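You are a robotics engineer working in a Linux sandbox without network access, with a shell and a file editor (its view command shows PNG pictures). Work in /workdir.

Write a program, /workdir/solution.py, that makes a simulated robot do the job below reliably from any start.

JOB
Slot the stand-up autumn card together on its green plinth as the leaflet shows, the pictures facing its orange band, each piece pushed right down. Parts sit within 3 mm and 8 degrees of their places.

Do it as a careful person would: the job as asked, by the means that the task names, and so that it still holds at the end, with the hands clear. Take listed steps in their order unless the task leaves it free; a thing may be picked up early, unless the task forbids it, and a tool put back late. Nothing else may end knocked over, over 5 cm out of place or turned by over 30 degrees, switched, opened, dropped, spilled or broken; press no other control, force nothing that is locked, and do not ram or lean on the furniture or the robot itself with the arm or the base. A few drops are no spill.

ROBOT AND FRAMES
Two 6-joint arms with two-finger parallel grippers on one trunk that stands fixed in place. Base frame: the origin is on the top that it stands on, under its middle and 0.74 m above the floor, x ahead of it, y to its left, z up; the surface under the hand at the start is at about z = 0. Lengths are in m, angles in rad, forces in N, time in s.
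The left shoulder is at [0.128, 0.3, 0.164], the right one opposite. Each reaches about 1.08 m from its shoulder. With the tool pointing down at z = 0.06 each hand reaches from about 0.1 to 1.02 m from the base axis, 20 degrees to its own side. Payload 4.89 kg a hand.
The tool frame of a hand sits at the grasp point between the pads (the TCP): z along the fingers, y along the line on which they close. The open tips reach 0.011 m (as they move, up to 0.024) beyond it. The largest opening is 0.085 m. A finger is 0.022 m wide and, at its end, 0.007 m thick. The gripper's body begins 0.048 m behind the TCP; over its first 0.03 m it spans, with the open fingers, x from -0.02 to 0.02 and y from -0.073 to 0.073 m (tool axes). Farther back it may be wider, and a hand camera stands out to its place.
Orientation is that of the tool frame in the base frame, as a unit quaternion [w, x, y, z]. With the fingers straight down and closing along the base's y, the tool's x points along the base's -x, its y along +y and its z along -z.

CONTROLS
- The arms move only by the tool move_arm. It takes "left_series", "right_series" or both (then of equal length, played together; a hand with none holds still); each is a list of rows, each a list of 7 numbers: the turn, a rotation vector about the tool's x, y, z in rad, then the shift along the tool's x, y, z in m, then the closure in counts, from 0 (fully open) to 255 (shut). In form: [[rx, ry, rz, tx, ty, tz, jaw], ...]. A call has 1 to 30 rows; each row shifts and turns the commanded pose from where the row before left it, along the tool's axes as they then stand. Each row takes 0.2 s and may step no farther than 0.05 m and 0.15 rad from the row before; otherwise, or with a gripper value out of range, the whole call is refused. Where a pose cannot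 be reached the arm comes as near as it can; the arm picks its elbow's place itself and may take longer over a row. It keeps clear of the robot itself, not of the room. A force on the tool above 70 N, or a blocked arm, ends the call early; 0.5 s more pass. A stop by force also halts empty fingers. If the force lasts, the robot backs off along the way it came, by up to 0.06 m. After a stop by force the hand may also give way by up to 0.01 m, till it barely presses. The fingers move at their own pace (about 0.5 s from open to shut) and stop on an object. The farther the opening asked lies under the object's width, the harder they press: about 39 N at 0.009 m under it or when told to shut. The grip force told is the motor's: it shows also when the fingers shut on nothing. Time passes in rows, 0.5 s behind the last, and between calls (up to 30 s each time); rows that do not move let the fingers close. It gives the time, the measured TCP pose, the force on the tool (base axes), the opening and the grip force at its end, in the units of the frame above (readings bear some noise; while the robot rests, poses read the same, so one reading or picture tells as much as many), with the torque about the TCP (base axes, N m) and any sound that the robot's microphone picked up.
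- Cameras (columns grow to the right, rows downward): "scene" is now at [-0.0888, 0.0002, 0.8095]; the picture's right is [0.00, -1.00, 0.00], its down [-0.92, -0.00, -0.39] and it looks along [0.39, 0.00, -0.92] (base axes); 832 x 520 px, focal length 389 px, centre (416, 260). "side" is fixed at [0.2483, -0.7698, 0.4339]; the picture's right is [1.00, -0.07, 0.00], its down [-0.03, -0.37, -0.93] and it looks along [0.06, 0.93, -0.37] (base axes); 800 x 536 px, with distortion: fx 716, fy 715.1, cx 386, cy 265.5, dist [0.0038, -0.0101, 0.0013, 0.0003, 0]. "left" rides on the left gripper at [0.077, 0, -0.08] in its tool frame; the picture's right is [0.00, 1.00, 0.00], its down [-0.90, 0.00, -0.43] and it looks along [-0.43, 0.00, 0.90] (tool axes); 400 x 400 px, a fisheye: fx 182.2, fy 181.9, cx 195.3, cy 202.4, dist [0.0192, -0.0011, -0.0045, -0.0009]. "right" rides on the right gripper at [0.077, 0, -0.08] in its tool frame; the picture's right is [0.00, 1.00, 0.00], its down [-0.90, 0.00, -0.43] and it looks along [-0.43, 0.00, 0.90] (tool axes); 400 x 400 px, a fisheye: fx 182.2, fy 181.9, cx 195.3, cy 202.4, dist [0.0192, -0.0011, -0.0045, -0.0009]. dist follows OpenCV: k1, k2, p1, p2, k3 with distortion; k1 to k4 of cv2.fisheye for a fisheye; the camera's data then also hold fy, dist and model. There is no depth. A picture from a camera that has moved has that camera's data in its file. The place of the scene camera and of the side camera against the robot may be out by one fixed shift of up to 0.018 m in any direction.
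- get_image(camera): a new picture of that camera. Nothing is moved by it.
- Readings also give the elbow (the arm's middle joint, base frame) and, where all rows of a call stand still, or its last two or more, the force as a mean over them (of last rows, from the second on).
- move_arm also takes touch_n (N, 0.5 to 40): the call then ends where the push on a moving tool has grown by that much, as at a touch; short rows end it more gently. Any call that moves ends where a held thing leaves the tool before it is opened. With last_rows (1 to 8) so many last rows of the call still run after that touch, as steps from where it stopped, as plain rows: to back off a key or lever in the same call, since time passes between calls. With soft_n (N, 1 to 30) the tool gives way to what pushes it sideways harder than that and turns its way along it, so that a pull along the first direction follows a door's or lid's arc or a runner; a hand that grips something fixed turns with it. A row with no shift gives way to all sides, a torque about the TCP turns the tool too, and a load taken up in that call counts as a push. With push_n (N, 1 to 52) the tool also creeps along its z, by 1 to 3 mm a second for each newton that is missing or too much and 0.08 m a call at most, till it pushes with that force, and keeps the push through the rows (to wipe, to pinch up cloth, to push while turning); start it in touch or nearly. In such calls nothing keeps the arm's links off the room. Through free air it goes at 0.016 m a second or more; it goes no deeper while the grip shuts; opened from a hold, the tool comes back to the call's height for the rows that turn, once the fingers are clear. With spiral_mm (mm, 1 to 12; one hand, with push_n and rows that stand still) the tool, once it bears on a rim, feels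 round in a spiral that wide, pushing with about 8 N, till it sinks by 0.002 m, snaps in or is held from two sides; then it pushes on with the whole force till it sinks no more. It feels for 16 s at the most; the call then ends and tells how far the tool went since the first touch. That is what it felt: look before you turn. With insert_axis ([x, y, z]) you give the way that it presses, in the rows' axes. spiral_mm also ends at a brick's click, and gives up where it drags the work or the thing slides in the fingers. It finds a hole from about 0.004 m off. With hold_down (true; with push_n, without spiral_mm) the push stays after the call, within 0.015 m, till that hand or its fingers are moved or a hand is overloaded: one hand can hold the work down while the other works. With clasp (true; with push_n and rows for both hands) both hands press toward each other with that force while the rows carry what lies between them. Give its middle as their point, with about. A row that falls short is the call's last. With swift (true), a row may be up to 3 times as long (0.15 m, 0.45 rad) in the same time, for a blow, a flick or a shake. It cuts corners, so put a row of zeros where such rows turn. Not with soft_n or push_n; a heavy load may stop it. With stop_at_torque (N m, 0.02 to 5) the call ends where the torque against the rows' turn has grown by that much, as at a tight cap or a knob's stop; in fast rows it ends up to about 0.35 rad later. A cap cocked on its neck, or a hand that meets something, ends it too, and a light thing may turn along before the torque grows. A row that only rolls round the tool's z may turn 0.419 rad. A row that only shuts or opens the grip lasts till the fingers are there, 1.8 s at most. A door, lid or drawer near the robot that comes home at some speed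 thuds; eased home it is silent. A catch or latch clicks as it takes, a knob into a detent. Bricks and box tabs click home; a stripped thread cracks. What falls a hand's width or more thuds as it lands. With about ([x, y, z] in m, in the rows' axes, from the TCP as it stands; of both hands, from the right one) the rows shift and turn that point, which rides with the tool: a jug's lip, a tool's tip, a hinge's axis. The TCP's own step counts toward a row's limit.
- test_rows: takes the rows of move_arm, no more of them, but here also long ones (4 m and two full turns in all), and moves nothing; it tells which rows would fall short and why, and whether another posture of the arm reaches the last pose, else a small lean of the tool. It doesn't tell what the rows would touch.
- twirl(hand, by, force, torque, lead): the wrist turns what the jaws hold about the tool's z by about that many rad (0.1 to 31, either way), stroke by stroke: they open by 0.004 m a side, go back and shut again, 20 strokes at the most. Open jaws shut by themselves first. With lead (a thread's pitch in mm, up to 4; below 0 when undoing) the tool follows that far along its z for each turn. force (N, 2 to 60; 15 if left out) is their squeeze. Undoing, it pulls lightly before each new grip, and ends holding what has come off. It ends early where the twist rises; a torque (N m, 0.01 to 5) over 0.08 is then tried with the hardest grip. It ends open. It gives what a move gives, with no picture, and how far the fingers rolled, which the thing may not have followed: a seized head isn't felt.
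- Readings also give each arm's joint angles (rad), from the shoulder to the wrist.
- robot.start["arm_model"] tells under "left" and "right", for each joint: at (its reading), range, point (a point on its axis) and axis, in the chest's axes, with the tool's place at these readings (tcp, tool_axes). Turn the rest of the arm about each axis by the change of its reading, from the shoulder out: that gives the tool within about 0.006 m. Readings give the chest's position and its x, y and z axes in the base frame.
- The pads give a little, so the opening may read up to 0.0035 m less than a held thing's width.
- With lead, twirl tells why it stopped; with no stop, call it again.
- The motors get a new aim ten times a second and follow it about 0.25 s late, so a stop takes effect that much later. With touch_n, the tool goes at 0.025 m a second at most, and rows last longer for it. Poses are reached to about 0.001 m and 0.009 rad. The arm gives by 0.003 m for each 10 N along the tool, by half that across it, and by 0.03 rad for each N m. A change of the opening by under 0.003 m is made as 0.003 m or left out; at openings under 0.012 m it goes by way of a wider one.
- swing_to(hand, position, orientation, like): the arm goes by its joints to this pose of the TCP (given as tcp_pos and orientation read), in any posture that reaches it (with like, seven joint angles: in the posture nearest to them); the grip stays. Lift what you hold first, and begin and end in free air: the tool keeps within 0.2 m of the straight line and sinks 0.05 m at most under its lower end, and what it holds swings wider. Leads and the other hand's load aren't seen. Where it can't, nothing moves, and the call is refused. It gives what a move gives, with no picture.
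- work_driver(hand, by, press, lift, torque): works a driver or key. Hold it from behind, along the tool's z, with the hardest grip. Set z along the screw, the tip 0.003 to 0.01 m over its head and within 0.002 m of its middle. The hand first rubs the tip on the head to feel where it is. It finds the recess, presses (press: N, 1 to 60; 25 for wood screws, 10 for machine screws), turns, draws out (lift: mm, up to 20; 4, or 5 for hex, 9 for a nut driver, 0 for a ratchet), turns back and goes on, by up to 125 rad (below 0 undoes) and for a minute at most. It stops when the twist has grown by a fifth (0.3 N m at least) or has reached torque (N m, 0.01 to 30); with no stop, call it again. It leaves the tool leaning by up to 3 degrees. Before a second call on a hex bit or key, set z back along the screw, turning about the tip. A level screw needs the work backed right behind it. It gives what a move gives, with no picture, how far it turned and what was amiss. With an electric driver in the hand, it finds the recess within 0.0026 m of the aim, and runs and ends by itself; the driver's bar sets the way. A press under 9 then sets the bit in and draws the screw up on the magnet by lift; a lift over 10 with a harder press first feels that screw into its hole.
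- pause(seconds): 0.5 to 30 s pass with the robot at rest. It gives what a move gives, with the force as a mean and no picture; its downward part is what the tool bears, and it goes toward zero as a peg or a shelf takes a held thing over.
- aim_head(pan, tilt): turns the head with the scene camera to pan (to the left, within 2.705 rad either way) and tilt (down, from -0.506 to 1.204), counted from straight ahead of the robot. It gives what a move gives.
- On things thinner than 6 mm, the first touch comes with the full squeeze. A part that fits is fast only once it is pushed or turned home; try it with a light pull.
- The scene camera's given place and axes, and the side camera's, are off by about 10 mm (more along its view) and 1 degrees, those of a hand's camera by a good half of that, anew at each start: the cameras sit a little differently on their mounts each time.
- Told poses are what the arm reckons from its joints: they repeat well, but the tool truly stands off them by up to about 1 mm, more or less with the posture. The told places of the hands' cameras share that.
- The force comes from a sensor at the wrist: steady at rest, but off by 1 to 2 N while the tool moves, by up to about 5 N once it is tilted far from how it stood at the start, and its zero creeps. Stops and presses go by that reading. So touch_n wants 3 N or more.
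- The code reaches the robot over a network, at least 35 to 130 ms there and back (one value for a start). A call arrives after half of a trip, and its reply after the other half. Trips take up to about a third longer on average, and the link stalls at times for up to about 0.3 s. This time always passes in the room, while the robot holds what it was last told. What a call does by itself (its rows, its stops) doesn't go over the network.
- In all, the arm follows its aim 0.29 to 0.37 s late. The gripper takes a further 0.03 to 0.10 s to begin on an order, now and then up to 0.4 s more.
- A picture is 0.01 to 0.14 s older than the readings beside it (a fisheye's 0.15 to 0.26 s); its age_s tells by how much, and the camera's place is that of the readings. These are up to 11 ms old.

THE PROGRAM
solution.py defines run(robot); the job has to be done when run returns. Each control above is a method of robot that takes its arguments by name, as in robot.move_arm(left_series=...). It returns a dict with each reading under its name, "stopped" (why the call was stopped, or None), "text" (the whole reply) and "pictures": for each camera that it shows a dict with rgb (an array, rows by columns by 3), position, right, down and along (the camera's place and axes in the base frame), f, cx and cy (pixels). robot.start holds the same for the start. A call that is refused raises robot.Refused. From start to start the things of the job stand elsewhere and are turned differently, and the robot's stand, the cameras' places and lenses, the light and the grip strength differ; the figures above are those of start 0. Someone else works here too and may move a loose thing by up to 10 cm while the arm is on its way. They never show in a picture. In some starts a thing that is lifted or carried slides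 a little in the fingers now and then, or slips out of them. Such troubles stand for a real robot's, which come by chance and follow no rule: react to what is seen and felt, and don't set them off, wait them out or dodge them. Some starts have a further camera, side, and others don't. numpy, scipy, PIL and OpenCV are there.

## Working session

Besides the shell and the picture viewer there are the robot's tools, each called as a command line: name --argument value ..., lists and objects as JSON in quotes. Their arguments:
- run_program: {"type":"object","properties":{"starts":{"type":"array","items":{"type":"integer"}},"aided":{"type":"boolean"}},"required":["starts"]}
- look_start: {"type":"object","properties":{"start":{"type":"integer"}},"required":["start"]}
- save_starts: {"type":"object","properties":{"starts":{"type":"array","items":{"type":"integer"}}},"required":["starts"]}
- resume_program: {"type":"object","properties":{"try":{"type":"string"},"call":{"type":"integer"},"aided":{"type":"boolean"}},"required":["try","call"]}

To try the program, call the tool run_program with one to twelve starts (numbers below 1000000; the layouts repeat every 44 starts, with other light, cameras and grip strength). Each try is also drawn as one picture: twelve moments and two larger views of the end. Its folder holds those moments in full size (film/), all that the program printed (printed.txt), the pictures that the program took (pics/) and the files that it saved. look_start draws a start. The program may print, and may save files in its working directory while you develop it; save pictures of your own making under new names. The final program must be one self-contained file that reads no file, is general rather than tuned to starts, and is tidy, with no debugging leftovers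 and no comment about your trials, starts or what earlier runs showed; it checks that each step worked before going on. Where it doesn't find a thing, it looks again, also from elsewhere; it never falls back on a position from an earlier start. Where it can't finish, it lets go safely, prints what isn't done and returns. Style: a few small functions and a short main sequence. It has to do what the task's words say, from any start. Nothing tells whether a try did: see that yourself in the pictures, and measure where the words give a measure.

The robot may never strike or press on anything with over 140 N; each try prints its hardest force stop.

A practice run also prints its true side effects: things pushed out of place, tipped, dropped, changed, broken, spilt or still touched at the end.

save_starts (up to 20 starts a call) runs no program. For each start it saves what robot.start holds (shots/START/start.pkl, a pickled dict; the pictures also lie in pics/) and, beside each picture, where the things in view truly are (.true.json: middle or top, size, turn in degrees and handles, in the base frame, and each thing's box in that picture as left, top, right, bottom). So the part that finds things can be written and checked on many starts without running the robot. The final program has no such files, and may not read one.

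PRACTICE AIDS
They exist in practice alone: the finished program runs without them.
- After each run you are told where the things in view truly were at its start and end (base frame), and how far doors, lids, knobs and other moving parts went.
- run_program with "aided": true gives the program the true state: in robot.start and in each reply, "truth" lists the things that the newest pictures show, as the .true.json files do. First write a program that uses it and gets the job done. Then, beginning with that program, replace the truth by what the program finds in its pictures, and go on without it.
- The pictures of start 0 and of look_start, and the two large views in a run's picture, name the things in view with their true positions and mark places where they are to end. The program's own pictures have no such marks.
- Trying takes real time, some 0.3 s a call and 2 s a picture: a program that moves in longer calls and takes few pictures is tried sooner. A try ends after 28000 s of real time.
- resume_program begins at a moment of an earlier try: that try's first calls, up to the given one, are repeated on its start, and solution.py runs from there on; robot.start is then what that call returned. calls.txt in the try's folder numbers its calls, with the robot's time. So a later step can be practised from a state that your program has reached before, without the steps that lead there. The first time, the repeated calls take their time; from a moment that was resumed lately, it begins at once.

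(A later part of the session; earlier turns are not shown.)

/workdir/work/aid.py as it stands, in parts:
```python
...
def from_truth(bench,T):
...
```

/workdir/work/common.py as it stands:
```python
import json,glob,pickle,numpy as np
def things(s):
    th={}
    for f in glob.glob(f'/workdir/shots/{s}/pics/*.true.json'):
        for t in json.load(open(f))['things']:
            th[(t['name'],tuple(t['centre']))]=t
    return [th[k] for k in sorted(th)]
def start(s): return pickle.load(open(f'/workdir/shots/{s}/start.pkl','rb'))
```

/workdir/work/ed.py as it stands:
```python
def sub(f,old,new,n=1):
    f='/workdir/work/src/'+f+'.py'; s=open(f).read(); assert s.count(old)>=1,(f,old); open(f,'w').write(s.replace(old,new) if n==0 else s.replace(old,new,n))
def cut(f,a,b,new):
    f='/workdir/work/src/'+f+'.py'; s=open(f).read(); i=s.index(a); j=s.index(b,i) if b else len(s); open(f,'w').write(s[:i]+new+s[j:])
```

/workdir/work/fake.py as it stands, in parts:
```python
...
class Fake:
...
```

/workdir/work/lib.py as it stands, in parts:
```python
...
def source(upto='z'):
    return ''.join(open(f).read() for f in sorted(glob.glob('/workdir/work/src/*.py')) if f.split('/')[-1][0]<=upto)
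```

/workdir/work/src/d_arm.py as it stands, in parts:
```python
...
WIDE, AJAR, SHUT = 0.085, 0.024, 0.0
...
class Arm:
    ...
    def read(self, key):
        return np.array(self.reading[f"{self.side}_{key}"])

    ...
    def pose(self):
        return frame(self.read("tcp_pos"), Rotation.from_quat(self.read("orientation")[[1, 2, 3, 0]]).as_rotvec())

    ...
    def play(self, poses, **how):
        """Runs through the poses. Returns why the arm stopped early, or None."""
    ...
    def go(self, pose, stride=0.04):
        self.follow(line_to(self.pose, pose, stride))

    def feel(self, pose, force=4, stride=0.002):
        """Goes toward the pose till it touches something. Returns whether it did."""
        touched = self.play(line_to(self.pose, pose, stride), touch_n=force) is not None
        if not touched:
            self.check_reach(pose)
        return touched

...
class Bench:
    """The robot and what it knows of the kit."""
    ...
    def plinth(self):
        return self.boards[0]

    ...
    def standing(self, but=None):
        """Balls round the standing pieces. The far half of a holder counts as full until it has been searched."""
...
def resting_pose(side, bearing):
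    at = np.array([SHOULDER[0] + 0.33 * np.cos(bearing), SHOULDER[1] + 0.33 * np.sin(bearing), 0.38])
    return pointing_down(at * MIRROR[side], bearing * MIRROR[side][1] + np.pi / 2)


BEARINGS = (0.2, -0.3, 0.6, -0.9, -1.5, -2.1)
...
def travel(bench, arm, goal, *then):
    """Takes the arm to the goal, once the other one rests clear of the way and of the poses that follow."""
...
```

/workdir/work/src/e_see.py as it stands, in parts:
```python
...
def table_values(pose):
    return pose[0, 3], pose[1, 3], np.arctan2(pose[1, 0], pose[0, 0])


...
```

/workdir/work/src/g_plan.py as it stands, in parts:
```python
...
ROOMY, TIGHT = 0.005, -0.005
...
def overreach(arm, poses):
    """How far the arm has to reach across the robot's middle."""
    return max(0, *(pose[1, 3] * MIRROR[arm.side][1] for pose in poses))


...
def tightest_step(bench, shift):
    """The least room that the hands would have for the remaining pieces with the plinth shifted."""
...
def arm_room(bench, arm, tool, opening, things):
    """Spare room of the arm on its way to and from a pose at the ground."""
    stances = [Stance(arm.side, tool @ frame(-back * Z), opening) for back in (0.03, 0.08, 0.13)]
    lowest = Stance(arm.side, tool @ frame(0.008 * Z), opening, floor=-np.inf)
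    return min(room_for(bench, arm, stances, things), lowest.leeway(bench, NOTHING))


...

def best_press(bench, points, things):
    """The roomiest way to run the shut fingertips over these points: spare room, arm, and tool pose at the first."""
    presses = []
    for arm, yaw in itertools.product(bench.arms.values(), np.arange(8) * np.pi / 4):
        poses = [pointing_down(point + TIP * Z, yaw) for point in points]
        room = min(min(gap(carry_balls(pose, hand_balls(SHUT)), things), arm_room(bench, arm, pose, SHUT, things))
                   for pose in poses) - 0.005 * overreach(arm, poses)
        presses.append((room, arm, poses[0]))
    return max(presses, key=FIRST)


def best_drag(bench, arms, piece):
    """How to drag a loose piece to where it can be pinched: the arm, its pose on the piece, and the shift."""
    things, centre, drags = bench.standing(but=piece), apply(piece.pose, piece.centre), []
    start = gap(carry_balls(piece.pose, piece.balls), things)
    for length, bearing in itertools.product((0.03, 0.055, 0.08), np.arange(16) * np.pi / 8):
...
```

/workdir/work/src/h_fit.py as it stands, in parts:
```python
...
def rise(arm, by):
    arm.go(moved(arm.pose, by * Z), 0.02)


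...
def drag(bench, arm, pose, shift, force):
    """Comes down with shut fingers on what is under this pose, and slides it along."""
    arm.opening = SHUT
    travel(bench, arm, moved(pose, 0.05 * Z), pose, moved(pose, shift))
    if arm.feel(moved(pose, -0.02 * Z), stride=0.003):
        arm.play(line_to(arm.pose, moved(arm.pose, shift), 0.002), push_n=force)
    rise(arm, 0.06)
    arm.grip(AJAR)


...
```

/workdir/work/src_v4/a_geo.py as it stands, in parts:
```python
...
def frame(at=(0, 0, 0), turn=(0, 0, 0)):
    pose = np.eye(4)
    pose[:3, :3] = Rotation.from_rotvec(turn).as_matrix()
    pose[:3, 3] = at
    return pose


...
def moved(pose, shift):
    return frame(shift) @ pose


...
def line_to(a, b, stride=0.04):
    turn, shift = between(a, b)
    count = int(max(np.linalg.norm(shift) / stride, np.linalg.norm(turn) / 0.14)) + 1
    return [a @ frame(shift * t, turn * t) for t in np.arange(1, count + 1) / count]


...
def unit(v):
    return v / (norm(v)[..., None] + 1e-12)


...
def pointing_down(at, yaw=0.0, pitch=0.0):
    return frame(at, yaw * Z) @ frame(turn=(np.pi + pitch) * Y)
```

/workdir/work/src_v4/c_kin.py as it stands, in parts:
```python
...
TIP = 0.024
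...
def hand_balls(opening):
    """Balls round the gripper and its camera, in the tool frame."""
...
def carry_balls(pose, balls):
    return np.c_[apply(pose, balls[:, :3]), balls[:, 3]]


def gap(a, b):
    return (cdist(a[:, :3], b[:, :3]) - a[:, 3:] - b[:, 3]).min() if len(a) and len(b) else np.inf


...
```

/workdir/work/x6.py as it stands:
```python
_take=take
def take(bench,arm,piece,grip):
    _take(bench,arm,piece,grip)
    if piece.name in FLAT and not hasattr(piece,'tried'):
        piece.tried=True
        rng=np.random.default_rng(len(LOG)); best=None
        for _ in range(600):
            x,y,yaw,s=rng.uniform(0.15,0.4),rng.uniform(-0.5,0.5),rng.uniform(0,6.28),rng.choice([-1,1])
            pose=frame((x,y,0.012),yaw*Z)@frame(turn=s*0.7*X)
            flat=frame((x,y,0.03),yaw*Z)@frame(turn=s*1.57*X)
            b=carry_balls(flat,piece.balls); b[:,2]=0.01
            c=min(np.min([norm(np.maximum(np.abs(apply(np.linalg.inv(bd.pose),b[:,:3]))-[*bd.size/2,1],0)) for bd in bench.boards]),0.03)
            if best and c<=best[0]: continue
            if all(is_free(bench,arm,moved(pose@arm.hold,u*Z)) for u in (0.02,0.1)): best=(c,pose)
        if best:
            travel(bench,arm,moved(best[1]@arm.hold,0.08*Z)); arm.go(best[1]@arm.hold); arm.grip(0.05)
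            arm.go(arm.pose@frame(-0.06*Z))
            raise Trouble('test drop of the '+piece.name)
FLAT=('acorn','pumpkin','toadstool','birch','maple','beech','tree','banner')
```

```bash
cd /workdir/work; cat src/f_loose.py; cat x12.py spy.py; cat run2.py; cat smoke.py; cat meas.py
```

```text
# ---------------------------------------------------------------- finding a piece that fell

VOXEL = 0.002
RANDOM = np.random.default_rng(0)


def hints(view, piece):
    """For each pixel, how likely it lies on the piece's face, going by its colour, and how likely on its rim."""
    tint = -np.diff(cv2.GaussianBlur(view.shade, (0, 0), 0.7))
    bins = tuple(np.moveaxis(np.clip(np.round(tint / 0.025 + 30), 0, 99).astype(int), 2, 0))
    counts = np.zeros((100, 100))
    np.add.at(counts, bins, view.depths(NOTHING) > 1)
    common = gaussian_filter(counts / counts.sum(), 1)[bins] / 0.025 ** 2
    own = sum(np.exp(-0.5 * (norm(tint - mean) / width) ** 2) / (4 * np.pi * width ** 2)
              for mean, width in ((piece.tints[0][:2], 0.18), (PLAIN[:2], 0.07))) * (view.shade[..., 1] > 4.3)
    face = own / (own + common + 0.05)
    ridge = np.tanh(cv2.morphologyEx(view.shade[..., 2], cv2.MORPH_TOPHAT, np.ones((5, 5))) / 0.15)
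    face = np.maximum(cv2.morphologyEx(face, cv2.MORPH_OPEN, np.ones((3, 3))), face * ridge)
    edge = np.tanh(norm(np.dstack(view.slopes)) / 0.15)
    return np.dstack([face, gaussian_filter(edge * cv2.dilate(face, np.ones((5, 5))), 0.7)]).astype(np.float32)


class Evidence:
    """What some views show of a piece that is neither in a hand nor at a known place."""

    def __init__(self, bench, piece, views):
        self.bench, self.piece = bench, piece
        self.sights, self.maps = [Sight(bench, view, piece) for view in views], [hints(view, piece) for view in views]

    def shared(self, points):
        """The hints that all views share at these rows of points."""
        logs = sum(np.log(0.1 + np.where(sight.view.sees(points, sight.depths)[..., None],
                                         sight.view.sample(sight.view.pixels(points), image).clip(0), 0.15))
                   for sight, image in zip(self.sights, self.maps))
        return np.exp(logs / len(self.sights)) - 0.1

    def merit(self, poses):
        """How well poses match. Those count for more that stand as the piece was held, or rest, or are in a slot."""
        piece, upright = self.piece, np.exp((poses[:, 2, 2] - 1) / 0.002)
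        face, rim = (self.shared(apply(poses, points)) for points in (few(piece.face, 30), few(piece.rim[:, :3], 50)))
        sunk = (settled(self.bench, piece, poses) - poses)[:, 2, 3]
        afloat = np.minimum(np.abs(sunk), np.where(upright > 0.01, np.abs(sunk - SLOT_DEPTH), 1))
        as_held = upright * (poses[:, :3, 0] @ piece.lost[:3, 0])
        return (match(self.sights, piece, poses) * (0.1 + 0.5 * face[..., 0].mean(1) + rim[..., 1].mean(1))
                * (1 - np.clip(40 * (afloat - 0.002), 0, 0.3)) * (1 + 0.2 * as_held))


class Space:
    """The room over the table round a point: for each voxel, the shared hints and its height over the ground."""

    def __init__(self, evidence, near, reach):
        bench, reach = evidence.bench, reach + np.ptp(evidence.piece.outline, axis=0).max() / 2
        self.corner, self.shape = np.array([*near[:2] - reach, -0.0125]), (int(2 * reach / VOXEL),) * 2 + (75,)
        row = self.corner + VOXEL * np.indices((1, *self.shape[1:])).reshape(3, -1).T

        def slabs(counts):
            points = row + VOXEL * counts[:, None, None] * X
            shared = evidence.shared(points) * (points[..., :1] < bench.far_side + 0.04)
            return np.dstack([shared, points[..., 2] - bench.ground(points)]).astype(np.float32)

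        self.values = in_parts(slabs, np.arange(self.shape[0]), 10).reshape(*self.shape, 3)
        self.values[[0, -1]] = self.values[:, [0, -1]] = 0

    def scorer(self, piece, blur):
        """A quick measure of how well poses of the piece agree with the hints and rest on the ground."""
        values = gaussian_filter(self.values, (blur, blur, blur, 0)).reshape(-1, 3)

        def score(poses):
            face, rim = (values.take(np.ravel_multi_index(tuple(cells.astype(int).T), self.shape, "clip"), 0)
                         for points in (few(piece.face, 20), few(piece.rim[:, :3], 40))
                         for cells in [apply(moved(poses, -self.corner), points) / VOXEL + 0.5])
            afloat = np.maximum(np.abs(rim[..., 2].min(0)) - 0.003, 0)
            return 0.5 * face[..., 0].mean(0) + rim[..., 1].mean(0) - 20 * afloat
        return score

    def spots(self, count):
        """Random points on the table, the more of them where the hints are stronger."""
        weight = gaussian_filter(self.values[..., 7:30, 0], 2).max(2) ** 2 + 1e-9
        cells = np.unravel_index(RANDOM.choice(weight.size, count, p=(weight / weight.sum()).ravel()), weight.shape)
        return self.corner + VOXEL * np.c_[cells[0], cells[1], np.zeros(count)]


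def settled(bench, piece, poses):
    """The poses raised or lowered till the piece rests on the ground."""
    rim, poses = apply(poses, few(piece.rim[:, :3], 30)), poses.copy()
    poses[:, 2, 3] += (bench.ground(rim) - rim[..., 2]).max(1) + np.abs(poses[:, 2, 1]) * THICK / 2
    return poses


def scattered(bench, piece, spots):
    """Random ways for a piece to come to rest at these spots: upright, on edge, leaning or nearly flat."""
    kind, spin, yaw = RANDOM.random((3, len(spots)))
    tilt = np.select([kind < 0.3, kind < 0.4], [0, RANDOM.uniform(-1.5, 1.5, len(spots))],
                     RANDOM.normal(RANDOM.choice([-np.pi / 2, np.pi / 2], len(spots)), 0.25))
    turns = Rotation.from_euler("yxz", np.c_[2 * np.pi * spin * (kind > 0.15), tilt, 2 * np.pi * yaw])
    return settled(bench, piece, frames(spots, turns) @ frame(-piece.centre))


def nudged(piece, poses, moves):
    """The poses shifted and turned about the piece's centre; turns are given by how far they move its rim."""
    x, _, z = 1.5 * piece.rim[:, :3].std(0)
    steps = frames(moves[:, :3], Rotation.from_rotvec(moves[:, 3:] / [z, np.hypot(x, z), x]))
    return poses @ frame(piece.centre) @ steps @ frame(-piece.centre)


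def best_of(piece, poses, scores, count):
    """The best poses, where those that crowd at one spot count for less."""
    poses, rank = poses[np.argsort(-scores)], np.arange(len(poses))
    spots = np.round(apply(poses, piece.centre[None])[:, 0] / 0.02) @ [1, 1000, 0]
    order, rivals = np.argsort(spots, kind="stable"), rank.copy()
    rivals[order] = rank - np.searchsorted(spots[order], spots[order])
    return poses[np.argsort((rivals + 1) * np.sqrt(rank - rivals + 1))[:count]]


def climb(score, piece, poses, rounds):
    """Improves poses by random trials, in rounds of (poses kept, trials for each, step). Returns the best first."""
    scores = in_parts(score, poses)
    for keep, trials, step in rounds:
        poses = np.repeat(best_of(piece, poses, scores, keep), trials, 0)
        moves = RANDOM.normal(0, step, (len(poses), 6)) * (RANDOM.random((len(poses), 6)) < 0.6)
        moves[::trials] = 0
        poses = nudged(piece, poses, moves)
        scores = in_parts(score, poses).reshape(-1, trials)
        poses, scores = poses[np.arange(len(scores)) * trials + scores.argmax(1)], scores.max(1)
    return best_of(piece, poses, scores, len(poses))


def distinct(piece, poses, count):
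    """The first so many poses that differ from those before them."""
    marks, kept = apply(poses, few(piece.rim[:, :3], 6)), [0]
    for k in range(len(poses)):
        if len(kept) < count and norm(marks[kept] - marks[k]).mean(1).min() > 0.003:
            kept.append(k)
    return poses[kept]


def polish(score, piece, pose):
    """The best pose near this one, after its score."""
    best = differential_evolution(lambda moves: -score(nudged(piece, pose, moves.T)), [(-0.007, 0.007)] * 6,
                                  x0=np.zeros(6), popsize=6, maxiter=35, tol=0.002, recombination=0.9,
                                  mutation=(0.4, 0.8), rng=RANDOM, vectorized=True, updating="deferred", polish=False)
    return -best.fun, nudged(piece, pose, best.x[None])[0]


def candidates(evidence, near, reach):
    """The poses round a point that the evidence bears out best."""
    bench, piece, space = evidence.bench, evidence.piece, Space(evidence, near, reach)
    poses = in_parts(functools.partial(scattered, bench, piece), space.spots(150000))
    poses = climb(space.scorer(piece, 1.2), piece, poses, [(5000, 10, 0.004), (3000, 15, 0.003)])
    poses = distinct(piece, climb(space.scorer(piece, 0.5), piece, poses,
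                                  [(2000, 15, 0.003), (1500, 20, 0.002), (1500, 20, 0.0015), (1500, 20, 0.001)]), 150)
    poses = np.vstack([poses, poses @ frame(2 * piece.centre * X, np.pi * Z), [bench.plinth.pose @ piece.goal]] +
                      [board.pose @ groove_places(board, piece, turn) for board in bench.boards for turn in (0, np.pi)])
    poses = poses[norm(apply(poses, piece.centre[None])[:, 0, :2] - near[:2]) < 1.5 * reach]
    return climb(evidence.merit, piece, poses, [(100, 8, 0.0015), (50, 12, 0.0015), (25, 20, 0.001), (12, 25, 0.001)])


def sharp_look(bench, piece, near):
    """Looks round a point for the piece, then closely at the likeliest spot. Returns merit, pose and the views."""
    views = views_round(bench, frame(near, RANDOM.uniform(0, 2 * np.pi) * Z), [0.55] * 5, spin=0.4 * np.pi)
    pose = candidates(Evidence(bench, piece, views), near, 0.15)[0]
    near, top = apply(pose, piece.centre), apply(pose, piece.rim[:, :3])[:, 2].max()
    heights = [z for z in (0.15, 0.19, 0.24, 0.28) if z > min(top, 0.13) + 0.115]
    yaw = np.arctan2(pose[1, 1], pose[0, 1]) + np.pi / 4
    views += views_round(bench, frame(near, yaw * Z), [0.5] * 4, heights, np.pi / 2)
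    evidence = Evidence(bench, piece, views)
    poses = distinct(piece, candidates(evidence, near, 0.03), 3)
    return *max((polish(evidence.merit, piece, pose) for pose in poses), key=FIRST), views


def laid_flat(piece, pose, way=0 * X):
    """The pose of a piece once it lies flat; one that stands on an edge falls the given way."""
    normal, centre = pose[:3, 1], apply(pose, piece.centre)
    tip = Rotation.align_vectors([Z], [normal * np.sign(normal @ (Z - 0.2 * way))])[0].as_rotvec()
    return frame(centre, tip) @ frame(-centre) @ pose


def levelled(bench, piece, pose):
    """The pose at rest on the ground. A piece that nearly stands, or nearly lies flat unpropped, does so wholly."""
    if pose[2, 2] > 0.995:
        pose = on_table(table_values(pose))
    elif abs(pose[2, 1]) > 0.985:
        flat = settled(bench, piece, laid_flat(piece, pose)[None])[0]
        centre = apply(flat, piece.centre[None])
        if centre[0, 2] - bench.ground(centre)[0] < THICK:
            return flat
    return settled(bench, piece, pose[None])[0]


def note_place(bench, piece, pose, views):
    """Notes where the piece is: at its goal, in a slot or groove, or loose on the table."""
    places = sorted(((board, place) for board in bench.boards for turn in (0, np.pi)
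                     for place in groove_places(board, piece, turn)),
                    key=lambda spot: distance(spot[0].pose @ spot[1], pose))
    for board, place in [(bench.plinth, piece.goal)] + places:
        turn, shift = between(board.pose @ place, pose)
        if norm(shift) < 0.005 and norm(turn) < 0.15:
            piece.board, piece.place = board, place
            break
    else:
        piece.board, piece.place = bench.table, levelled(bench, piece, pose)
    if not piece.fitted and piece.place[2, 2] > 0.9999:
        piece.place = piece.place @ frame(locate(bench, piece, [(view, piece.board.pose) for view in views])[0] * X)


def find_fallen(bench, piece):
    """Searches for a piece round where it was last, and farther off unless it shows clearly there."""
    slipped, piece.slipped = piece.slipped, False
    if slipped and slid_back(bench, piece):
        return
    last, finds = apply(piece.lost, piece.centre), []
    doubtful = (7 + 0.16 * len(piece.rim)) * 0.8 ** piece.vain_searches
    for near in last + 0.17 * np.array([0 * X, X, Y, -Y, -X]):
        merit, pose, views = sharp_look(bench, piece, np.clip(near, [0.12, -0.7, 0], [0.42, 0.9, 0]))
        note("FOUND", piece.name, merit, doubtful, apply(pose, piece.centre) * 1e3, np.degrees(np.arccos(pose[2, 1:3])))
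        centre = apply(pose, piece.centre)
        merit *= 1 - max(0, norm((centre - last)[:2]) - 0.1)
        if merit > doubtful and centre[0] < bench.far_side + 0.02:
            finds.append((merit, pose, views))
            if merit > 1.2 * doubtful:
                break
    piece.vain_searches = 0 if finds else piece.vain_searches + 1
    if not finds:
        raise Trouble(f"the {piece.name} was not found")
    note_place(bench, piece, *max(finds, key=FIRST)[1:])
    note("  place", piece.board.name, piece.place[:3, 3] * 1e3)
_play=Arm.play
def play(self,poses,**how):
    r=_play(self,poses,**how); note('play',self.side,len(poses),how,'goal',poses[-1][:3,3]*1e3,'at',self.pose[:3,3]*1e3,'F',self.read('contact_force'),'q',self.read('joint angles')*57.3,r, self.reading['text'][:0])
    if distance(self.pose,poses[-1])>0.005 and not r: note(self.reading['text'][:600])
    return r
Arm.play=play
def run(robot):
    robot,b,arm=restore(robot,'034_start133',103); LOG.clear()
    try:
        for a in b.arms.values(): note(a.side,a.calibrated,a.opening)
        slide_plinth(b); note([t['centre'] for t in robot.get_image(camera='scene')['truth'] if 'plinth' in t['name']])
    except Exception: note(traceback.format_exc())
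import pickle, traceback
LOG=[]; OUT=open('notes.txt','w'); G={}
def fmt(a):
    if isinstance(a,(float,np.floating)): return '%.2f'%a
    if isinstance(a,np.ndarray): return np.array2string(a,precision=1,suppress_small=True)
    return str(a)
def note(*a): print('%6.1f'%G['clock'],*map(fmt,a),file=OUT,flush=True)
KEY={'plinth':'plinth','small holder':'small slotted','large holder':'large slotted'}
def wrap(a,m=360): return (a+m/2)%m-m/2
def compare(truth):
    b=G['bench']; out=[]
    for bd in b.boards:
        for t in truth:
            if KEY[bd.name] in t['name']:
                now=(*t['centre'][:2],t['yaw']); old=G.setdefault(bd.name,now); G[bd.name]=now
                if max(abs(now[0]-old[0]),abs(now[1]-old[1]))>0.0015 or abs(wrap(now[2]-old[2]))>1.5: out.append('MOVED %s %s -> %s'%(bd.name,old,now))
    for p in b.pieces:
        arm=[a for a in b.arms.values() if a.piece is p]
        if arm: pose=arm[0].pose@np.linalg.inv(arm[0].hold)
        elif p.board and p.board.pose is not None: pose=p.pose
        else: continue
        c=np.insert((p.outline.min(0)+p.outline.max(0))/2,1,0)
        ts=[(np.linalg.norm(d),d,t) for t in truth if p.name in t['name'] and t['size'][1]<0.005 for d in [apply(np.linalg.inv(pose),t['centre'])-c]]
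        if not ts: continue
        n,d,t=min(ts,key=lambda x:x[0]); dy=wrap(t['yaw']-np.degrees(table_values(pose)[2]))
        if n>0.05 and p.name in('acorn','tree') and not arm: continue
        key=(bool(arm),tuple(np.round(d/0.002)),round(dy/2),t['tilt']//2)
        if (arm or n>0.0035 or abs(dy)>2 or t['tilt']>4 or (p.board is b.plinth and p.height>0.09)) and (arm or G.get(p)!=key): G[p]=key; out.append('%s %s d=%s yaw%+.0f tilt%s z%s'%('HELD' if arm else 'OFF',p.name,fmt(d*1e3),dy,t['tilt'],t['foot_top_z']))
    for o in out: note(o)
class Spy:
    def __init__(s,robot): s.r=robot; s.start=robot.start; s.Refused=robot.Refused; G['clock']=0; G['n']=0
    def __getattr__(s,k):
        def call(**kw):
            r=getattr(s.r,k)(**kw); G['n']+=1; G['clock']=r.get('clock',G['clock'])
            if r.get('stopped') and 'as was asked' not in r['stopped']: note('STOP',G['n'],r['stopped'])
            if 'microphone' in r['text'] or r.get('sound'): note('SOUND',G['n'],r.get('sound') or r['text'][-150:])
            if k=='get_image':
                a=G['bench'].arms.get(kw['camera'])
                if a: LOG.append(dict(n=G['n'],side=a.side,picture=r['pictures'][a.side],reading={k:v for k,v in a.reading.items() if k not in('pictures','truth')},truth=r.get('truth'),opening=a.opening,mount=a.mount,
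                    piece=a.piece and G['bench'].pieces.index(a.piece),hold=a.hold,boards=[(b.pose,b.searched) for b in G['bench'].boards],pieces=[(p.board and (G['bench'].boards+[G['bench'].table]).index(p.board),p.place) for p in G['bench'].pieces]))
                if r.get('truth'): compare(r['truth'])
            return r
        return call
_board_in=board_in
def board_in(bench,view,board):
    old=board.pose
    if board is bench.table: return old
    try: return _board_in(bench,view,board)
    finally: note('  see',G['n'],board.name,fit_board(view,board,board.pose,bench.standing(),(1.5,))[1],np.array(table_values(np.linalg.inv(old)@board.pose))*[1e3,1e3,57.3])
def restore(robot,run,n):
    L=pickle.load(open(f'/workdir/runs/{run}/log.pkl','rb')); e=[l for l in L if l['n']<=n][-1]
    robot=Spy(robot); G['bench']=b=Bench(robot); G['n']=n; r=robot.pause(seconds=0.5)
    for a in b.arms.values():
        a.reading=r; l=[l for l in L if l['side']==a.side][-1]; a.mount=l['mount']; a.calibrated=not np.allclose(a.mount,np.eye(4))
        w=float(a.read('grip_width')); a.opening=WIDE if w>0.06 else AJAR if w>0.015 else SHUT
    for bd,(p,s) in zip(b.boards,e['boards']): bd.pose,bd.searched=p,s
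    for p,(k,pl) in zip(b.pieces,e['pieces']):
        p.board,p.place=(None if k is None else (b.boards+[b.table])[k]),pl
        if k==0: p.place=p.goal
    if e['piece'] is not None: a=b.arms[e['side']]; a.piece,a.hold=b.pieces[e['piece']],e['hold']
    return robot,b,b.arms[e['side']]
_init=Bench.__init__
def init(self,robot): _init(self,robot); G['bench']=self
Bench.__init__=init
_run=run
def run(robot):
    robot=Spy(robot); LOG.clear()
    try: _run(robot); robot.get_image(camera='scene')
    except Exception: note(traceback.format_exc())
    note('END',G['n'],sum(p.fitted for p in G['bench'].pieces))
    pickle.dump(LOG,open('log.pkl','wb'))
# runs solution.py on the kinematic stand-in, with the seeing replaced by the truth
import sys,os; sys.path.insert(0,'/workdir/work')
from fake import *
os.makedirs(f'/tmp/sm{os.getpid()}'); os.chdir(f'/tmp/sm{os.getpid()}'); G_={}; from lib import source; exec(source('z')+''.join('\n'+open('/workdir/work/'+f).read() for f in ['spy.py','run2.py']+os.environ.get('EXTRA','').split()),G_); exec(open('/workdir/work/aid.py').read(),G_)
globals().update({k:v for k,v in G_.items() if k[0]!='_'})
import random
class F(Fake):
    def move_arm(s,**kw):
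        b=G_['G']['bench']; r=super().move_arm(**kw); r['text']=''
        for h in('left','right'):
            if h+'_series' in kw:
                a=b.arms[h]; jaw=kw[h+'_series'][-1][6]; w=0.085*(1-jaw/255); shut=jaw==255 or min(abs(w-x) for x in(0.022,0.055))<0.0005 or (abs(w-0.024)<0.0005 and (a.piece or getattr(s,'last',None)==0.042))
                if not a.piece and abs(w-getattr(s,'w',0))>0.001: s.last=round(getattr(s,'w',0),3); s.w=w
                r[h+'_grip_width']=w+0.003*bool(shut); r[h+'_gripper_force']=30*bool(shut)
                if a.piece and 'touch_n' in kw:
                    a.reading=r; z=(a.pose@np.linalg.inv(a.hold))[2,3]; floor=G_['FLOOR']
                    if z<floor: r[h+'_tcp_pos'][2]+=floor-z; r['stopped']='as was asked'
                if not a.piece and w>0.03 and 'touch_n' in kw: r['stopped']='as was asked'; r[h+'_tcp_pos'][2]+=0.0065
                if not a.piece and jaw==255 and 'touch_n' in kw: r['stopped']='as was asked'; r[h+'_tcp_pos'][2]+=0.02
        return r
    def pause(s,seconds): r=super().pause(seconds); r['text']=''; return r
    def get_image(s,camera): return {**super().get_image(camera),'text':''}
def lower_(arm,goal,height=-0.006,force=6):
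    G_['FLOOR']=goal[2,3]+(height+0.006 if force==4 else 0); return lower(arm,goal,height,force)
def sharp(b,p,near):
    views_round(b,frame(near),(-.5,.5))
    if getattr(p,'dragged',0): P=laid_flat(p,p.lost,X); return 99,settled(b,p,P[None])[0],[]
    while True:
        P=settled(b,p,(frame(near+RANDOM.normal(0,0.04,3),RANDOM.uniform(0,7)*Z)@frame(turn=RANDOM.choice([0,np.pi/2,-np.pi/2] if p.name!='backdrop' else [0])*X)@frame(-p.centre))[None])[0]
        if gap(carry_balls(P,p.balls),b.standing())>-0.002: return 99,P,[]
def best_drag_(b,a,p): p.dragged=1; return best_drag(b,a,p)
for n in map(int,sys.argv[1:]):
    def fb(b):
        if b.plinth.pose is None: G_['from_truth'](b,things(n))
        else: find_boards(b)
    G_.update(FLOOR=0,holds=lambda a:a.opening not in(0.025,0.05),lower=lower_,find_boards=fb,sightings=lambda B,v:[(1,b,b.pose) for b in B.boards],seating=lambda *a:[99,0],slid_back=lambda *a:False,PATIENCE=5000,board_in=lambda b,v,bd:bd.pose,fit_mount=lambda v,b,p,*a:(p,np.eye(4),[1]),match=lambda s,p,pl:np.ones(len(pl))*99,locate=lambda *a:np.zeros(2),sharp_look=sharp,best_drag=best_drag_)
    G_['G'].pop('rng',0); G_['G']['clock']=0; G_['note']('START',n); f=F(n); G_['run'](f); print('start',n,f.calls,'calls',round(f.r['clock']),'s',flush=True)
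G_['OUT'].flush()
os.system(r'grep -v "  lower\|  shows\|  lean\|PLAN\|boards\|  check\|  calib\|  p[ial]\|FOUND\|test drop" notes.txt | cut -c1-200 > /tmp/smoke%s.txt'%sys.argv[1])
import numpy as np,sys
# order: plinth birch maple beech acorn acorn pumpkin toadstool backdrop tree tree banner ; x y(mm) z yaw
NAMES='birch maple beech acorn acorn pumpkin toadstool backdrop tree tree banner'.split()
GOAL={'birch':(-55,-10,45,0),'maple':(0,-10,43,0),'beech':(55,-10,46,0),'acorn':(72,-47,28,0),'pumpkin':(-26,-47,30,0),'toadstool':(26,-47,30,0),'backdrop':(0,43,52,0),'tree':(80,37.5,72,90),'banner':(0,19,119,0)}
for line in open(sys.argv[1]):
    n,*v=line.split(); v=np.array(v,float).reshape(12,4); a=np.radians(v[0,3]); R=np.array([[np.cos(a),np.sin(a)],[-np.sin(a),np.cos(a)]]); out=[]; worst=0
    for nm,r in zip(NAMES,v[1:]):
        l=R@(r[:2]-v[0,:2]); g=np.array(GOAL[nm],float)
        if nm in('acorn','tree'): g[0]*=np.sign(l[0])
        d=np.r_[l-g[:2],r[2]-g[2]]; worst=max(worst,np.linalg.norm(d)); yaw=(r[3]-v[0,3]-g[3]+180)%360-180
        out.append('%s(%+.1f %+.1f %+.0f|%+.0f)'%(nm[:3],*d,yaw))
    print(n,'worst %.1f'%worst,' '.join(out))
```

```bash
cd /workdir/work; cat ed.py; cat build.py; cat final.py; cat fake.py | head -60; cat aid.py; cat lib.py | head -40; ls /workdir /workdir/runs | tail -30
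```

```text
def sub(f,old,new,n=1):
    f='/workdir/work/src/'+f+'.py'; s=open(f).read(); assert s.count(old)>=1,(f,old); open(f,'w').write(s.replace(old,new) if n==0 else s.replace(old,new,n))
def cut(f,a,b,new):
    f='/workdir/work/src/'+f+'.py'; s=open(f).read(); i=s.index(a); j=s.index(b,i) if b else len(s); open(f,'w').write(s[:i]+new+s[j:])
import sys; sys.path.insert(0,'/workdir/work')
from lib import source
upto=sys.argv[1]; s=source(upto)
for f in sys.argv[2:]: s+='\n\n'+open('/workdir/work/'+f).read()
open('/workdir/solution.py','w').write(s); compile(s,'solution.py','exec'); print(len(s.splitlines()),'lines')
# builds the final single file: the sources without their notes
import re,sys; sys.path.insert(0,'/workdir/work')
from lib import source
s=''.join(l for l in source().splitlines(True) if not re.match(r'\s*note\(',l))
s=re.sub(r'\n{4,}','\n\n\n',s); s=re.sub(r'([^\n])\n{1,2}(# -----)',r'\1\n\n\n\2',s).rstrip()+'\n'
assert not re.search(r'\bnote\(|\bG\[',s)
compile(s,'solution.py','exec'); open(sys.argv[1] if len(sys.argv)>1 else '/workdir/solution.py','w').write(s)
print(len(s.splitlines()),'lines; long:',[i+1 for i,l in enumerate(s.splitlines()) if len(l)>120])
# a kinematic stand-in for the robot, to catch slips of the pen before a real try
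import sys; sys.path.insert(0,'/workdir/work')
import numpy as np
from scipy.spatial.transform import Rotation as Rot
from common import things,start
class Fake:
    class Refused(Exception): pass
    def __init__(s,n):
        s.start=dict(start(n)); s.start['truth']=things(n); s.r={k:v for k,v in s.start.items() if k!='pictures'}; s.calls=0
    def move_arm(s,**kw):
        s.r=dict(s.r); s.calls+=1
        for h in('left','right'):
            rows=kw.get(h+'_series')
            if rows is None: continue
            assert 1<=len(rows)<=30
            w,x,y,z=s.r[h+'_orientation']; R=Rot.from_quat([x,y,z,w]); p=np.array(s.r[h+'_tcp_pos'])
            for r in rows:
                assert np.linalg.norm(r[:3])<=0.15 and np.linalg.norm(r[3:6])<=0.05 and 0<=r[6]<=255,r
                p=p+R.apply(r[3:6]); R=R*Rot.from_rotvec(r[:3])
            s.r[h+'_tcp_pos']=p.tolist(); s.r[h+'_orientation']=R.as_quat()[[3,0,1,2]].tolist(); s.r['clock']+=0.2*len(rows)+0.5
        s.r['stopped']=None
        return s.r
    def pause(s,seconds): s.r=dict(s.r); s.r['clock']+=seconds; return s.r
    def test_rows(s,**kw): return {'text':'every row is in reach'}
    def get_image(s,camera): return {'pictures':s.start['pictures'],'truth':[]}
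if __name__=='__main__':
    import os; os.chdir('/tmp'); G={}; exec(open('/workdir/solution.py').read(),G)
    for n in map(int,sys.argv[1:]): print('start',n); f=Fake(n); G['run'](f); print(f.calls,'calls')
import pickle
np.set_printoptions(precision=2,suppress=True,linewidth=160)
HOME={'small holder':[('acorn',-0.036,-0.07),('toadstool',-0.036,0),('acorn',0.04,0),('birch',-0.036,0.07),('beech',0.04,0.07)],
      'large holder':[('pumpkin',-0.045,-0.09),('maple',0.045,-0.09),('banner',0,-0.03),('tree',-0.05,0.03),('tree',0.05,0.03),('backdrop',0,0.09)]}
def from_truth(bench,T):
    pick=lambda n:[t for t in T if n in t['name']]
    for b,n in zip(bench.boards,('plinth','small slotted','large slotted')):
        t=pick(n)
        if t: b.pose=frame([*t[0]['centre'][:2],0],np.radians(t[0]['yaw'])*Z)
        else:
            for nm,*loc in HOME[b.name]:
                if nm not in('acorn','tree') and pick(nm):
                    t=pick(nm)[0]; b.pose=frame([*t['centre'][:2],0],np.radians(t['yaw'])*Z)@frame([-loc[0],-loc[1],0])
    for b in bench.holders:
        b.searched=True
        for n,x,y in HOME[b.name]:
            p=[p for p in bench.pieces if p.name==n and p.board is None]
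            if p and b.pose is not None: p[0].board=b; p[0].place=frame([x,y,0.005])
import glob
def source(upto='z'):
    return ''.join(open(f).read() for f in sorted(glob.glob('/workdir/work/src/*.py')) if f.split('/')[-1][0]<=upto)
028_start41
028_start42
028_start43
029_start41
030_start41
031_start41
032_start41
033_start100
033_start101
033_start102
033_start103
033_start104
033_start105
033_start106
033_start107
033_start108
033_start109
034_start132
034_start133
034_start134
034_start135
034_start136
034_start137
034_start138
034_start139
034_start140
034_start141
034_start142
034_start143
035_start133
```

```bash
cd /workdir; ls runs/034_start133 runs/034_start133/film runs/034_start133/pics | head -40; cat runs/035_start133/notes.txt | cut -c1-260 | head -30
```

```text
runs/034_start133:
calls.txt
film
film.png
log.pkl
notes.txt
pics
printed.txt
solution.py

runs/034_start133/film:
00_0s.png
01_51s.png
02_102s.png
03_217s.png
04_346s.png
05_531s.png
06_768s.png
07_955s.png
08_1190s.png
09_1570s.png
10_1948s.png
11_2215s.png

runs/034_start133/pics:
000_left.json
000_left.png
000_right.json
000_right.png
000_scene.json
000_scene.png
000_side.json
000_side.png
019_right.json
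019_right.png
024_right.json
024_right.png
032_left.json
032_left.png
037_left.json
 146.2 left True 0.09
 146.2 right True 0.09
 146.2 SLIDE 5.00 [120.   0.   0.]
 159.6 play right 35 {} goal [ 383.4 -354.4  380. ] at [ 385.  -353.9  379.6] F [0.2 0.6 0.3] q [ -12.4  -25.3    0.   104.5   79.2   89.9 -113.9] None 
 160.4 play right 1 {} goal [ 383.4 -354.4  380. ] at [ 382.9 -354.2  379.6] F [0.2 0.3 0.1] q [ -12.5  -25.6    0.   104.7   79.1   90.  -113.8] None 
 163.1 play left 10 {} goal [289.6 351.5  88. ] at [290.2 350.7  87.2] F [ 0.4 -0.2  0.3] q [-17.6 -36.1   0.  153.2 117.   89.6 -17.7] None 
 164.0 play left 1 {} goal [289.6 351.5  88. ] at [290.1 351.4  88.2] F [ 0.2 -0.5  0.4] q [-17.3 -36.1   0.  153.  116.9  90.1 -17.3] None 
 169.4 play left 24 {'touch_n': 4} goal [289.6 351.5  18. ] at [290.  351.5  38.3] F [ 0.2 -0.7  0.5] q [-17.3 -26.8   0.  158.9 132.2  90.1 -17.3] None 
 169.4 clock: 169.4
left_tcp_pos: [0.29, 0.3515, 0.0383]
left_orientation: [0.0, 0.0, 1.0, 0.001]
left_contact_force: [0.2, -0.7, 0.5]
left_wrist_torque: [0.1, 0.01, 0.0]
left_grip_width: 0.0
left_gripper_force: 33.7
left_joint angles: [-0.302, -0.468, 0.0, 2.773, 2.307, 1.573, -0.302]
left_elbow: [-0.121, 0.356, 0.5432]
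right_tcp_pos: [0.3829, -0.3542, 0.3796]
right_orientation: [0.0, 0.773, -0.634, 0.0]
right_contact_force: [0.0, 0.1, 0.3]
right_wrist_torque: [-0.01, 0.0, 0.0]
right_grip_width: 0.0852
right_gripper_force: 0.1
right_joint angles: [-0.216, -0.447, 0.0, 1.827, 1.381, 1.571, -1.986]
ri
 170.9 play left 4 {} goal [290.  351.5  98.3] at [289.5 351.3  98.8] F [ 0.2 -0.1  0. ] q [-17.3 -37.7   0.  151.7 114.2  90.1 -17.3] None 
 172.1 play left 2 {} goal [289.5 351.3  98.8] at [289.6 351.3  98.7] F [ 0.2 -0.2 -0.1] q [-17.3 -37.6   0.  151.7 114.2  90.1 -17.3] None 
 172.1 [[0.235, 0.352, 0.007]]
```

View /workdir/runs/034_start133/film/02_102s.png

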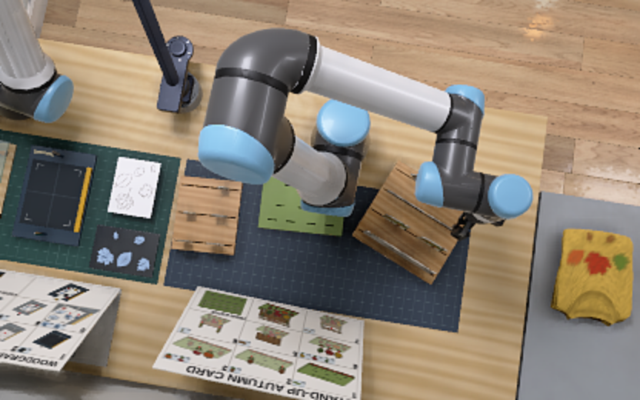

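```bash
cd /workdir/work; cat > t42.py <<'EOF'
import sys; sys.path.insert(0,'/workdir/work')
from fake import *
from lib import source
G_={}; exec(source('z'),G_); exec(open('/workdir/work/aid.py').read(),G_); globals().update({k:v for k,v in G_.items() if k[0]!='_'}); G_['note']=lambda *a:print('   ',*a)
n=int(sys.argv[1])
b=Bench(Fake(n)); from_truth(b,things(n))
for a in b.arms.values():
    a.calibrated=True; P=resting_pose(a.side,BEARINGS[0]); a.reading={a.side+'_tcp_pos':P[:3,3],a.side+'_orientation':Rotation.from_matrix(P[:3,:3]).as_quat()[[3,0,1,2]]}
for bd in b.boards: print(bd.name,np.array(table_values(bd.pose))*[1e3,1e3,57.3])
print('far',b.far_side)
for L in (0.02,0.04,0.06,0.08,0.1,0.12): print(L,[round(tightest_step(b,L*w)*1e3,1) for w in unit(np.array([X, X + Y / 2, X - Y / 2]))])
T=b.standing()
for d in (0.055,0.03,0):
  spot=b.plinth.pose[:3,3]+0.014*Z+d*X
  for arm in b.arms.values():
    for lean in (0,0.2,0.35,0.5):
        r=[]
        for yaw in np.arange(8)*np.pi/4:
            r.append(min(arm_room(b,arm,pointing_down(p,yaw,lean)@frame(-TIP*Z),SHUT,T) for p in (spot,spot+0.1*X)))
        print(d,arm.side,lean,np.array(r).round(4)*1e3)
EOF
python t42.py 1
```

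```text
plinth [235.   352.    93.01]
small holder [300.   119.   -87.01]
large holder [ 235.15  634.17 -113.01]
far 0.4059561217843704
0.02 [np.float64(-17.0), np.float64(-17.0), np.float64(-24.0)]
0.04 [np.float64(-14.4), np.float64(-15.4), np.float64(-30.9)]
0.06 [np.float64(-7.4), np.float64(-7.2), np.float64(-28.6)]
0.08 [np.float64(1.1), np.float64(4.0), np.float64(-18.7)]
0.1 [np.float64(4.1), 5.0, np.float64(-4.5)]
0.12 [5.0, 5.0, 5.0]
0.055 left 0 [ -8.3  -8.3  -8.3  -8.3 -28.9  -8.3  -8.3  -8.3]
0.055 left 0.2 [   5.     0.9  -20.  -133.9 -178.5 -101.8    0.3    0.9]
0.055 left 0.35 [   -9.     -7.9   -10.3  -275.9 -1000.   -156.2    -0.9    -7.9]
0.055 left 0.5 [  -31.4   -17.1   -14.2 -1000.  -1000.   -186.2    -3.1   -17.1]
0.055 right 0 [-36.7 -36.7 -29.6 -28.4 -28.9 -16.9 -29.6 -28.4]
0.055 right 0.2 [   -5.4 -1000.  -1000.    -42.7    -2.      5.      0.3     0.9]
0.055 right 0.35 [-1000.  -1000.  -1000.  -1000.    -17.6     5.     -0.9   -18.5]
0.055 right 0.5 [-1000.  -1000.  -1000.  -1000.    -18.8     5.     -3.1   -40.9]
0.03 left 0 [-68.8 -68.8 -68.8 -68.8 -68.8 -68.8 -68.8 -68.8]
0.03 left 0.2 [   5.     1.9  -73.8 -250.6 -206.5 -158.9  -28.5    5. ]
0.03 left 0.35 [    5.      5.    -91.2 -1000.  -1000.   -213.      5.      5. ]
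0.03 left 0.5 [   -9.8     5.    -92.5 -1000.  -1000.   -242.5     5.      5. ]
0.03 right 0 [-40.8 -40.8 -40.8 -40.8 -39.9 -39.9 -40.8 -40.8]
0.03 right 0.2 [   -6.  -1000.  -1000.    -37.2   -14.5     3.8    -3.1     4. ]
0.03 right 0.35 [-1000.  -1000.  -1000.  -1000.     -6.4     5.      5.     -0.4]
0.03 right 0.5 [-1000.  -1000.  -1000.  -1000.    -37.4     5.      5.    -23. ]
0 left 0 [-124. -124. -124. -124. -124. -124. -124. -124.]
0 left 0.2 [   -6.8   -36.9  -178.4 -1000.  -1000.   -202.5   -94.8    -3.9]
0 left 0.35 [    5.    -28.3  -200.  -1000.  -1000.   -256.9   -43.7     5. ]
0 left 0.5 [    5.    -15.5  -184.4 -1000.  -1000.   -292.5     5.      5. ]
0 right 0 [-38.9 -38.9 -16.8 -16.8 -16.8 -16.8 -16.8 -23.9]
0 right 0.2 [  -22.8 -1000.  -1000.    -25.7   -19.8   -14.1   -12.     -5.5]
0 right 0.35 [    5.  -1000.  -1000.    -40.    -30.8    -1.5     5.      5. ]
0 right 0.5 [-1000.  -1000.  -1000.  -1000.    -57.7    -1.3     5.     -1.7]
```

```bash
cd /workdir/work; cp -r src src_v5; cat > /tmp/e.py <<'EOF'
import sys; sys.path.insert(0,'/workdir/work')
from ed import *
cut('g_plan','def best_press','def best_drag','''def best_press(bench, points, things):
    """The easiest way to run the shut fingertips over these points: spare room, arm, and tool pose at the first."""
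    arms, best = sorted(bench.arms.values(), key=lambda arm: overreach(arm, [frame(points[0])])), (-np.inf, None, None)
    for lean, arm, yaw in itertools.product((0, 0.2, 0.35), arms, np.arange(8) * np.pi / 4):
        poses = [pointing_down(point, yaw, lean) @ frame(-TIP * Z) for point in points]
        room = min(min(gap(carry_balls(pose, hand_balls(SHUT)), things), arm_room(bench, arm, pose, SHUT, things))
                   for pose in poses)
        if room > best[0] + 0.0005:
            best = (room, arm, poses[0])
        if room >= ROOMY:
            break
    return best


''')
sub('h_fit','''    travel(bench, arm, moved(pose, 0.05 * Z), pose, moved(pose, shift))
    if arm.feel(moved(pose, -0.02 * Z), stride=0.003):
        arm.play(line_to(arm.pose, moved(arm.pose, shift), 0.002), push_n=force)
    rise(arm, 0.06)
''','''    travel(bench, arm, pose @ frame(-0.05 * Z), pose, moved(pose, shift))
    if arm.feel(pose @ frame(0.02 * Z), stride=0.003):
        arm.play(line_to(arm.pose, moved(arm.pose, shift), 0.002), push_n=force)
    arm.go(arm.pose @ frame(-0.06 * Z), 0.02)
''')
EOF
python /tmp/e.py; time python t41.py 1 26 30 0
```

```text
1 -21.2 [0.23 0.35]
    SLIDE 5.0 [120.   0.   0.]
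    drag left [0.27 0.35 0.04] [-15. -22. 154. 122.  93. -15.] [0.12 0.   0.  ] 5.3882668018341064
26 -15.3 [ 0.19 -0.05]
    SLIDE 5.0 [40.  0.  0.]
    drag right [ 0.24 -0.05  0.04] [ 45.   6. 135. 141.  90.  45.] [0.04 0.   0.  ] 0.7632126808166504
30 -1.4 [0.28 0.08]
    SLIDE -1.3841563944209994 False
0 -3.7 [0.21 0.01]
    SLIDE 5.0 [40.  0.  0.]
    drag left [0.26 0.01 0.04] [ 47.  12. 128. 140.  90.  47.] [0.04 0.   0.  ] 0.6916725635528564
real	0m12.260s
user	0m12.239s
sys	0m0.197s
```

```bash
cd /workdir/runs/034_start132; grep -n "DRAG\|PINCH\|FOUND\|TROUBLE\|STOP\|SOUND\|OFF pump" notes.txt | cut -c1-150 | head -60
```

```text
29: 263.7 STOP 159 stopped in row 3 (left hand): the held thing left the tool; the commanded pose is now the measured one
30: 263.7 TROUBLE 159 the left arm did not arrive: stopped in row 3 (left hand): the held thing left the tool; the commanded pose is now the measured 
47: 352.2 STOP 221 stopped in row 3 (left hand): the held thing left the tool; the commanded pose is now the measured one
48: 352.2 TROUBLE 221 the left arm did not arrive: stopped in row 3 (left hand): the held thing left the tool; the commanded pose is now the measured 
61: 473.6 FOUND pumpkin 20.63 15.80 [166.6 286.8  13.7] [ 26.1 116.1]
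64: 473.6 PINCH pumpkin -19.80 right
65: 473.6 DRAG pumpkin right [-56.6 -56.6   0. ]
66: 584.8 FOUND pumpkin 21.30 15.80 [166.2 286.5  13.2] [ 25.4 115.4]
69: 584.8 PINCH pumpkin -20.39 right
70: 584.8 DRAG pumpkin right [-56.6 -56.6   0. ]
71: 691.4 FOUND pumpkin 21.09 15.80 [166.7 282.6  12.6] [ 24.7 114.3]
74: 691.4 PINCH pumpkin -16.47 right
75: 691.4 DRAG pumpkin right [-38.9 -38.9   0. ]
76: 801.7 FOUND pumpkin 20.11 15.80 [164.  279.9  11.9] [ 22.6 112.3]
79: 801.7 PINCH pumpkin -17.37 right
80: 801.7 DRAG pumpkin right [-38.9 -38.9   0. ]
81: 901.4 TROUBLE 477 there is no clear way for the right arm
90:1011.4 FOUND pumpkin 21.54 15.80 [162.4 277.1  11.3] [ 21.3 110.9]
93:1011.4 PINCH pumpkin -14.85 right
94:1011.4 DRAG pumpkin right [-30.6 -73.9   0. ]
95:1119.0 FOUND pumpkin 21.23 15.80 [160.  275.6  10.8] [ 21.  110.5]
98:1119.0 PINCH pumpkin -12.81 right
99:1119.0 DRAG pumpkin right [-30.6 -73.9   0. ]
100:1227.7 FOUND pumpkin 20.56 15.80 [155.5 270.6   9.5] [ 18.8 108.8]
103:1227.7 PINCH pumpkin -8.03 right
104:1227.7 DRAG pumpkin right [-30.6 -73.9   0. ]
105:1333.2 FOUND pumpkin 22.50 15.80 [149.5 269.    2.1] [ 1.9 91.5]
108:1333.2 PINCH pumpkin -8.60 right
109:1333.2 DRAG pumpkin right [-30.6 -73.9   0. ]
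110:1440.9 FOUND pumpkin 17.10 15.80 [121.8 204.8   2.3] [ 0.7 89.4]
111:1521.5 FOUND pumpkin 5.83 15.80 [239.2 160.4  12. ] [178.9  89.7]
112:1591.3 FOUND pumpkin 3.27 15.80 [153.6 447.    4.7] [18.  85.6]
113:1679.0 FOUND pumpkin 4.71 15.80 [102.8  78.9  14. ] [49.4 71.3]
114:1748.5 FOUND pumpkin 5.11 15.80 [239.4 161.4  13. ] [ 5.3 87.5]
117:1748.5 PINCH pumpkin 3.16 right
144:1944.8 STOP 980 stopped in row 3 (right hand): the held thing left the tool; the commanded pose is now the measured one
145:1944.8 TROUBLE 980 the right arm did not arrive: stopped in row 3 (right hand): the held thing left the tool; the commanded pose is now the measur
200:2207.7 TROUBLE 1150 the job has taken too long
```

```bash
cd /workdir/work; (python smoke.py 1 26 & EXTRA=x6.py python smoke.py 3 7; wait); cat /tmp/smoke1.txt | head -20; cat /tmp/smoke3.txt | head -40; cat x6.py
```

```text
The card stands on its plinth.
start 1 198 calls 427 s
The card stands on its plinth.
start 26 195 calls 412 s
test drop of the acorn
test drop of the acorn
test drop of the pumpkin
test drop of the toadstool
test drop of the birch
test drop of the maple
test drop of the beech
test drop of the tree
the tree is not in the left hand
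the tree is not in the left hand
the tree is not in the left hand
the tree is not in the left hand
the tree is not in the left hand
the tree is not in the left hand
the tree is not in the left hand
the tree is not in the left hand
the tree is not in the left hand
the tree is not in the left hand
the tree is not in the left hand
the tree is not in the left hand
the tree is not in the left hand
the tree is not in the left hand
the tree is not in the left hand
the tree is not in the left hand
the tree is not in the left hand
the tree is not in the left hand
the tree is not in the left hand
the tree is not in the left hand
the tree is not in the left hand
the tree is not in the left hand
the tree is not in the left hand
the tree is not in the left hand
the tree is not in the left hand
the tree is not in the left hand
the tree is not in the left hand
the tree is not in the left hand
the tree is not in the left hand
the tree is not in the left hand
the tree is not in the left hand
the tree is not in the left hand
the tree is not in the left hand
the tree is not in the left hand
the tree is not in the left hand
the tree is not in the left hand
the tree is not in the left hand
the tree is not in the left hand
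the tree is not in the left hand
the tree is not in the left hand
the tree is not in the left hand
the tree is not in the left hand
the tree is not in the left hand
the tree is not in the left hand
the tree is not in the left hand
the tree is not in the left hand
the tree is not in the left hand
the tree is not in the left hand
the tree is not in the left hand
the tree is not in the left hand
the tree is not in the left hand
the tree is not in the left hand
the tree is not in the left hand
the tree is not in the left hand
the tree is not in the left hand
the tree is not in the left hand
the tree is not in the left hand
the tree is not in the left hand
the tree is not in the left hand
the tree is not in the left hand
the tree is not in the left hand
the tree is not in the left hand
the tree is not in the left hand
the tree is not in the left hand
the tree is not in the left hand
the tree is not in the left hand
the tree is not in the left hand
the tree is not in the left hand
the tree is not in the left hand
the tree is not in the left hand
the tree is not in the left hand
the tree is not in the left hand
the tree is not in the left hand
the job has taken too long
Not fitted: tree, tree, banner.
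start 3 2190 calls 5013 s
Still running in the background as job /tmp/bash_jobs.1000/31999cd55fb8 (pid 10382).<string>:1240: RuntimeWarning: invalid value encountered in arccos
```

```bash
kill -- -$(cat /tmp/bash_jobs.1000/31999cd55fb8/pid); cd /workdir/work; python build.py z spy.py run2.py; sed -i 's/^PATIENCE = .*/PATIENCE = 2200/' /workdir/solution.py
```

```text
1891 lines
```

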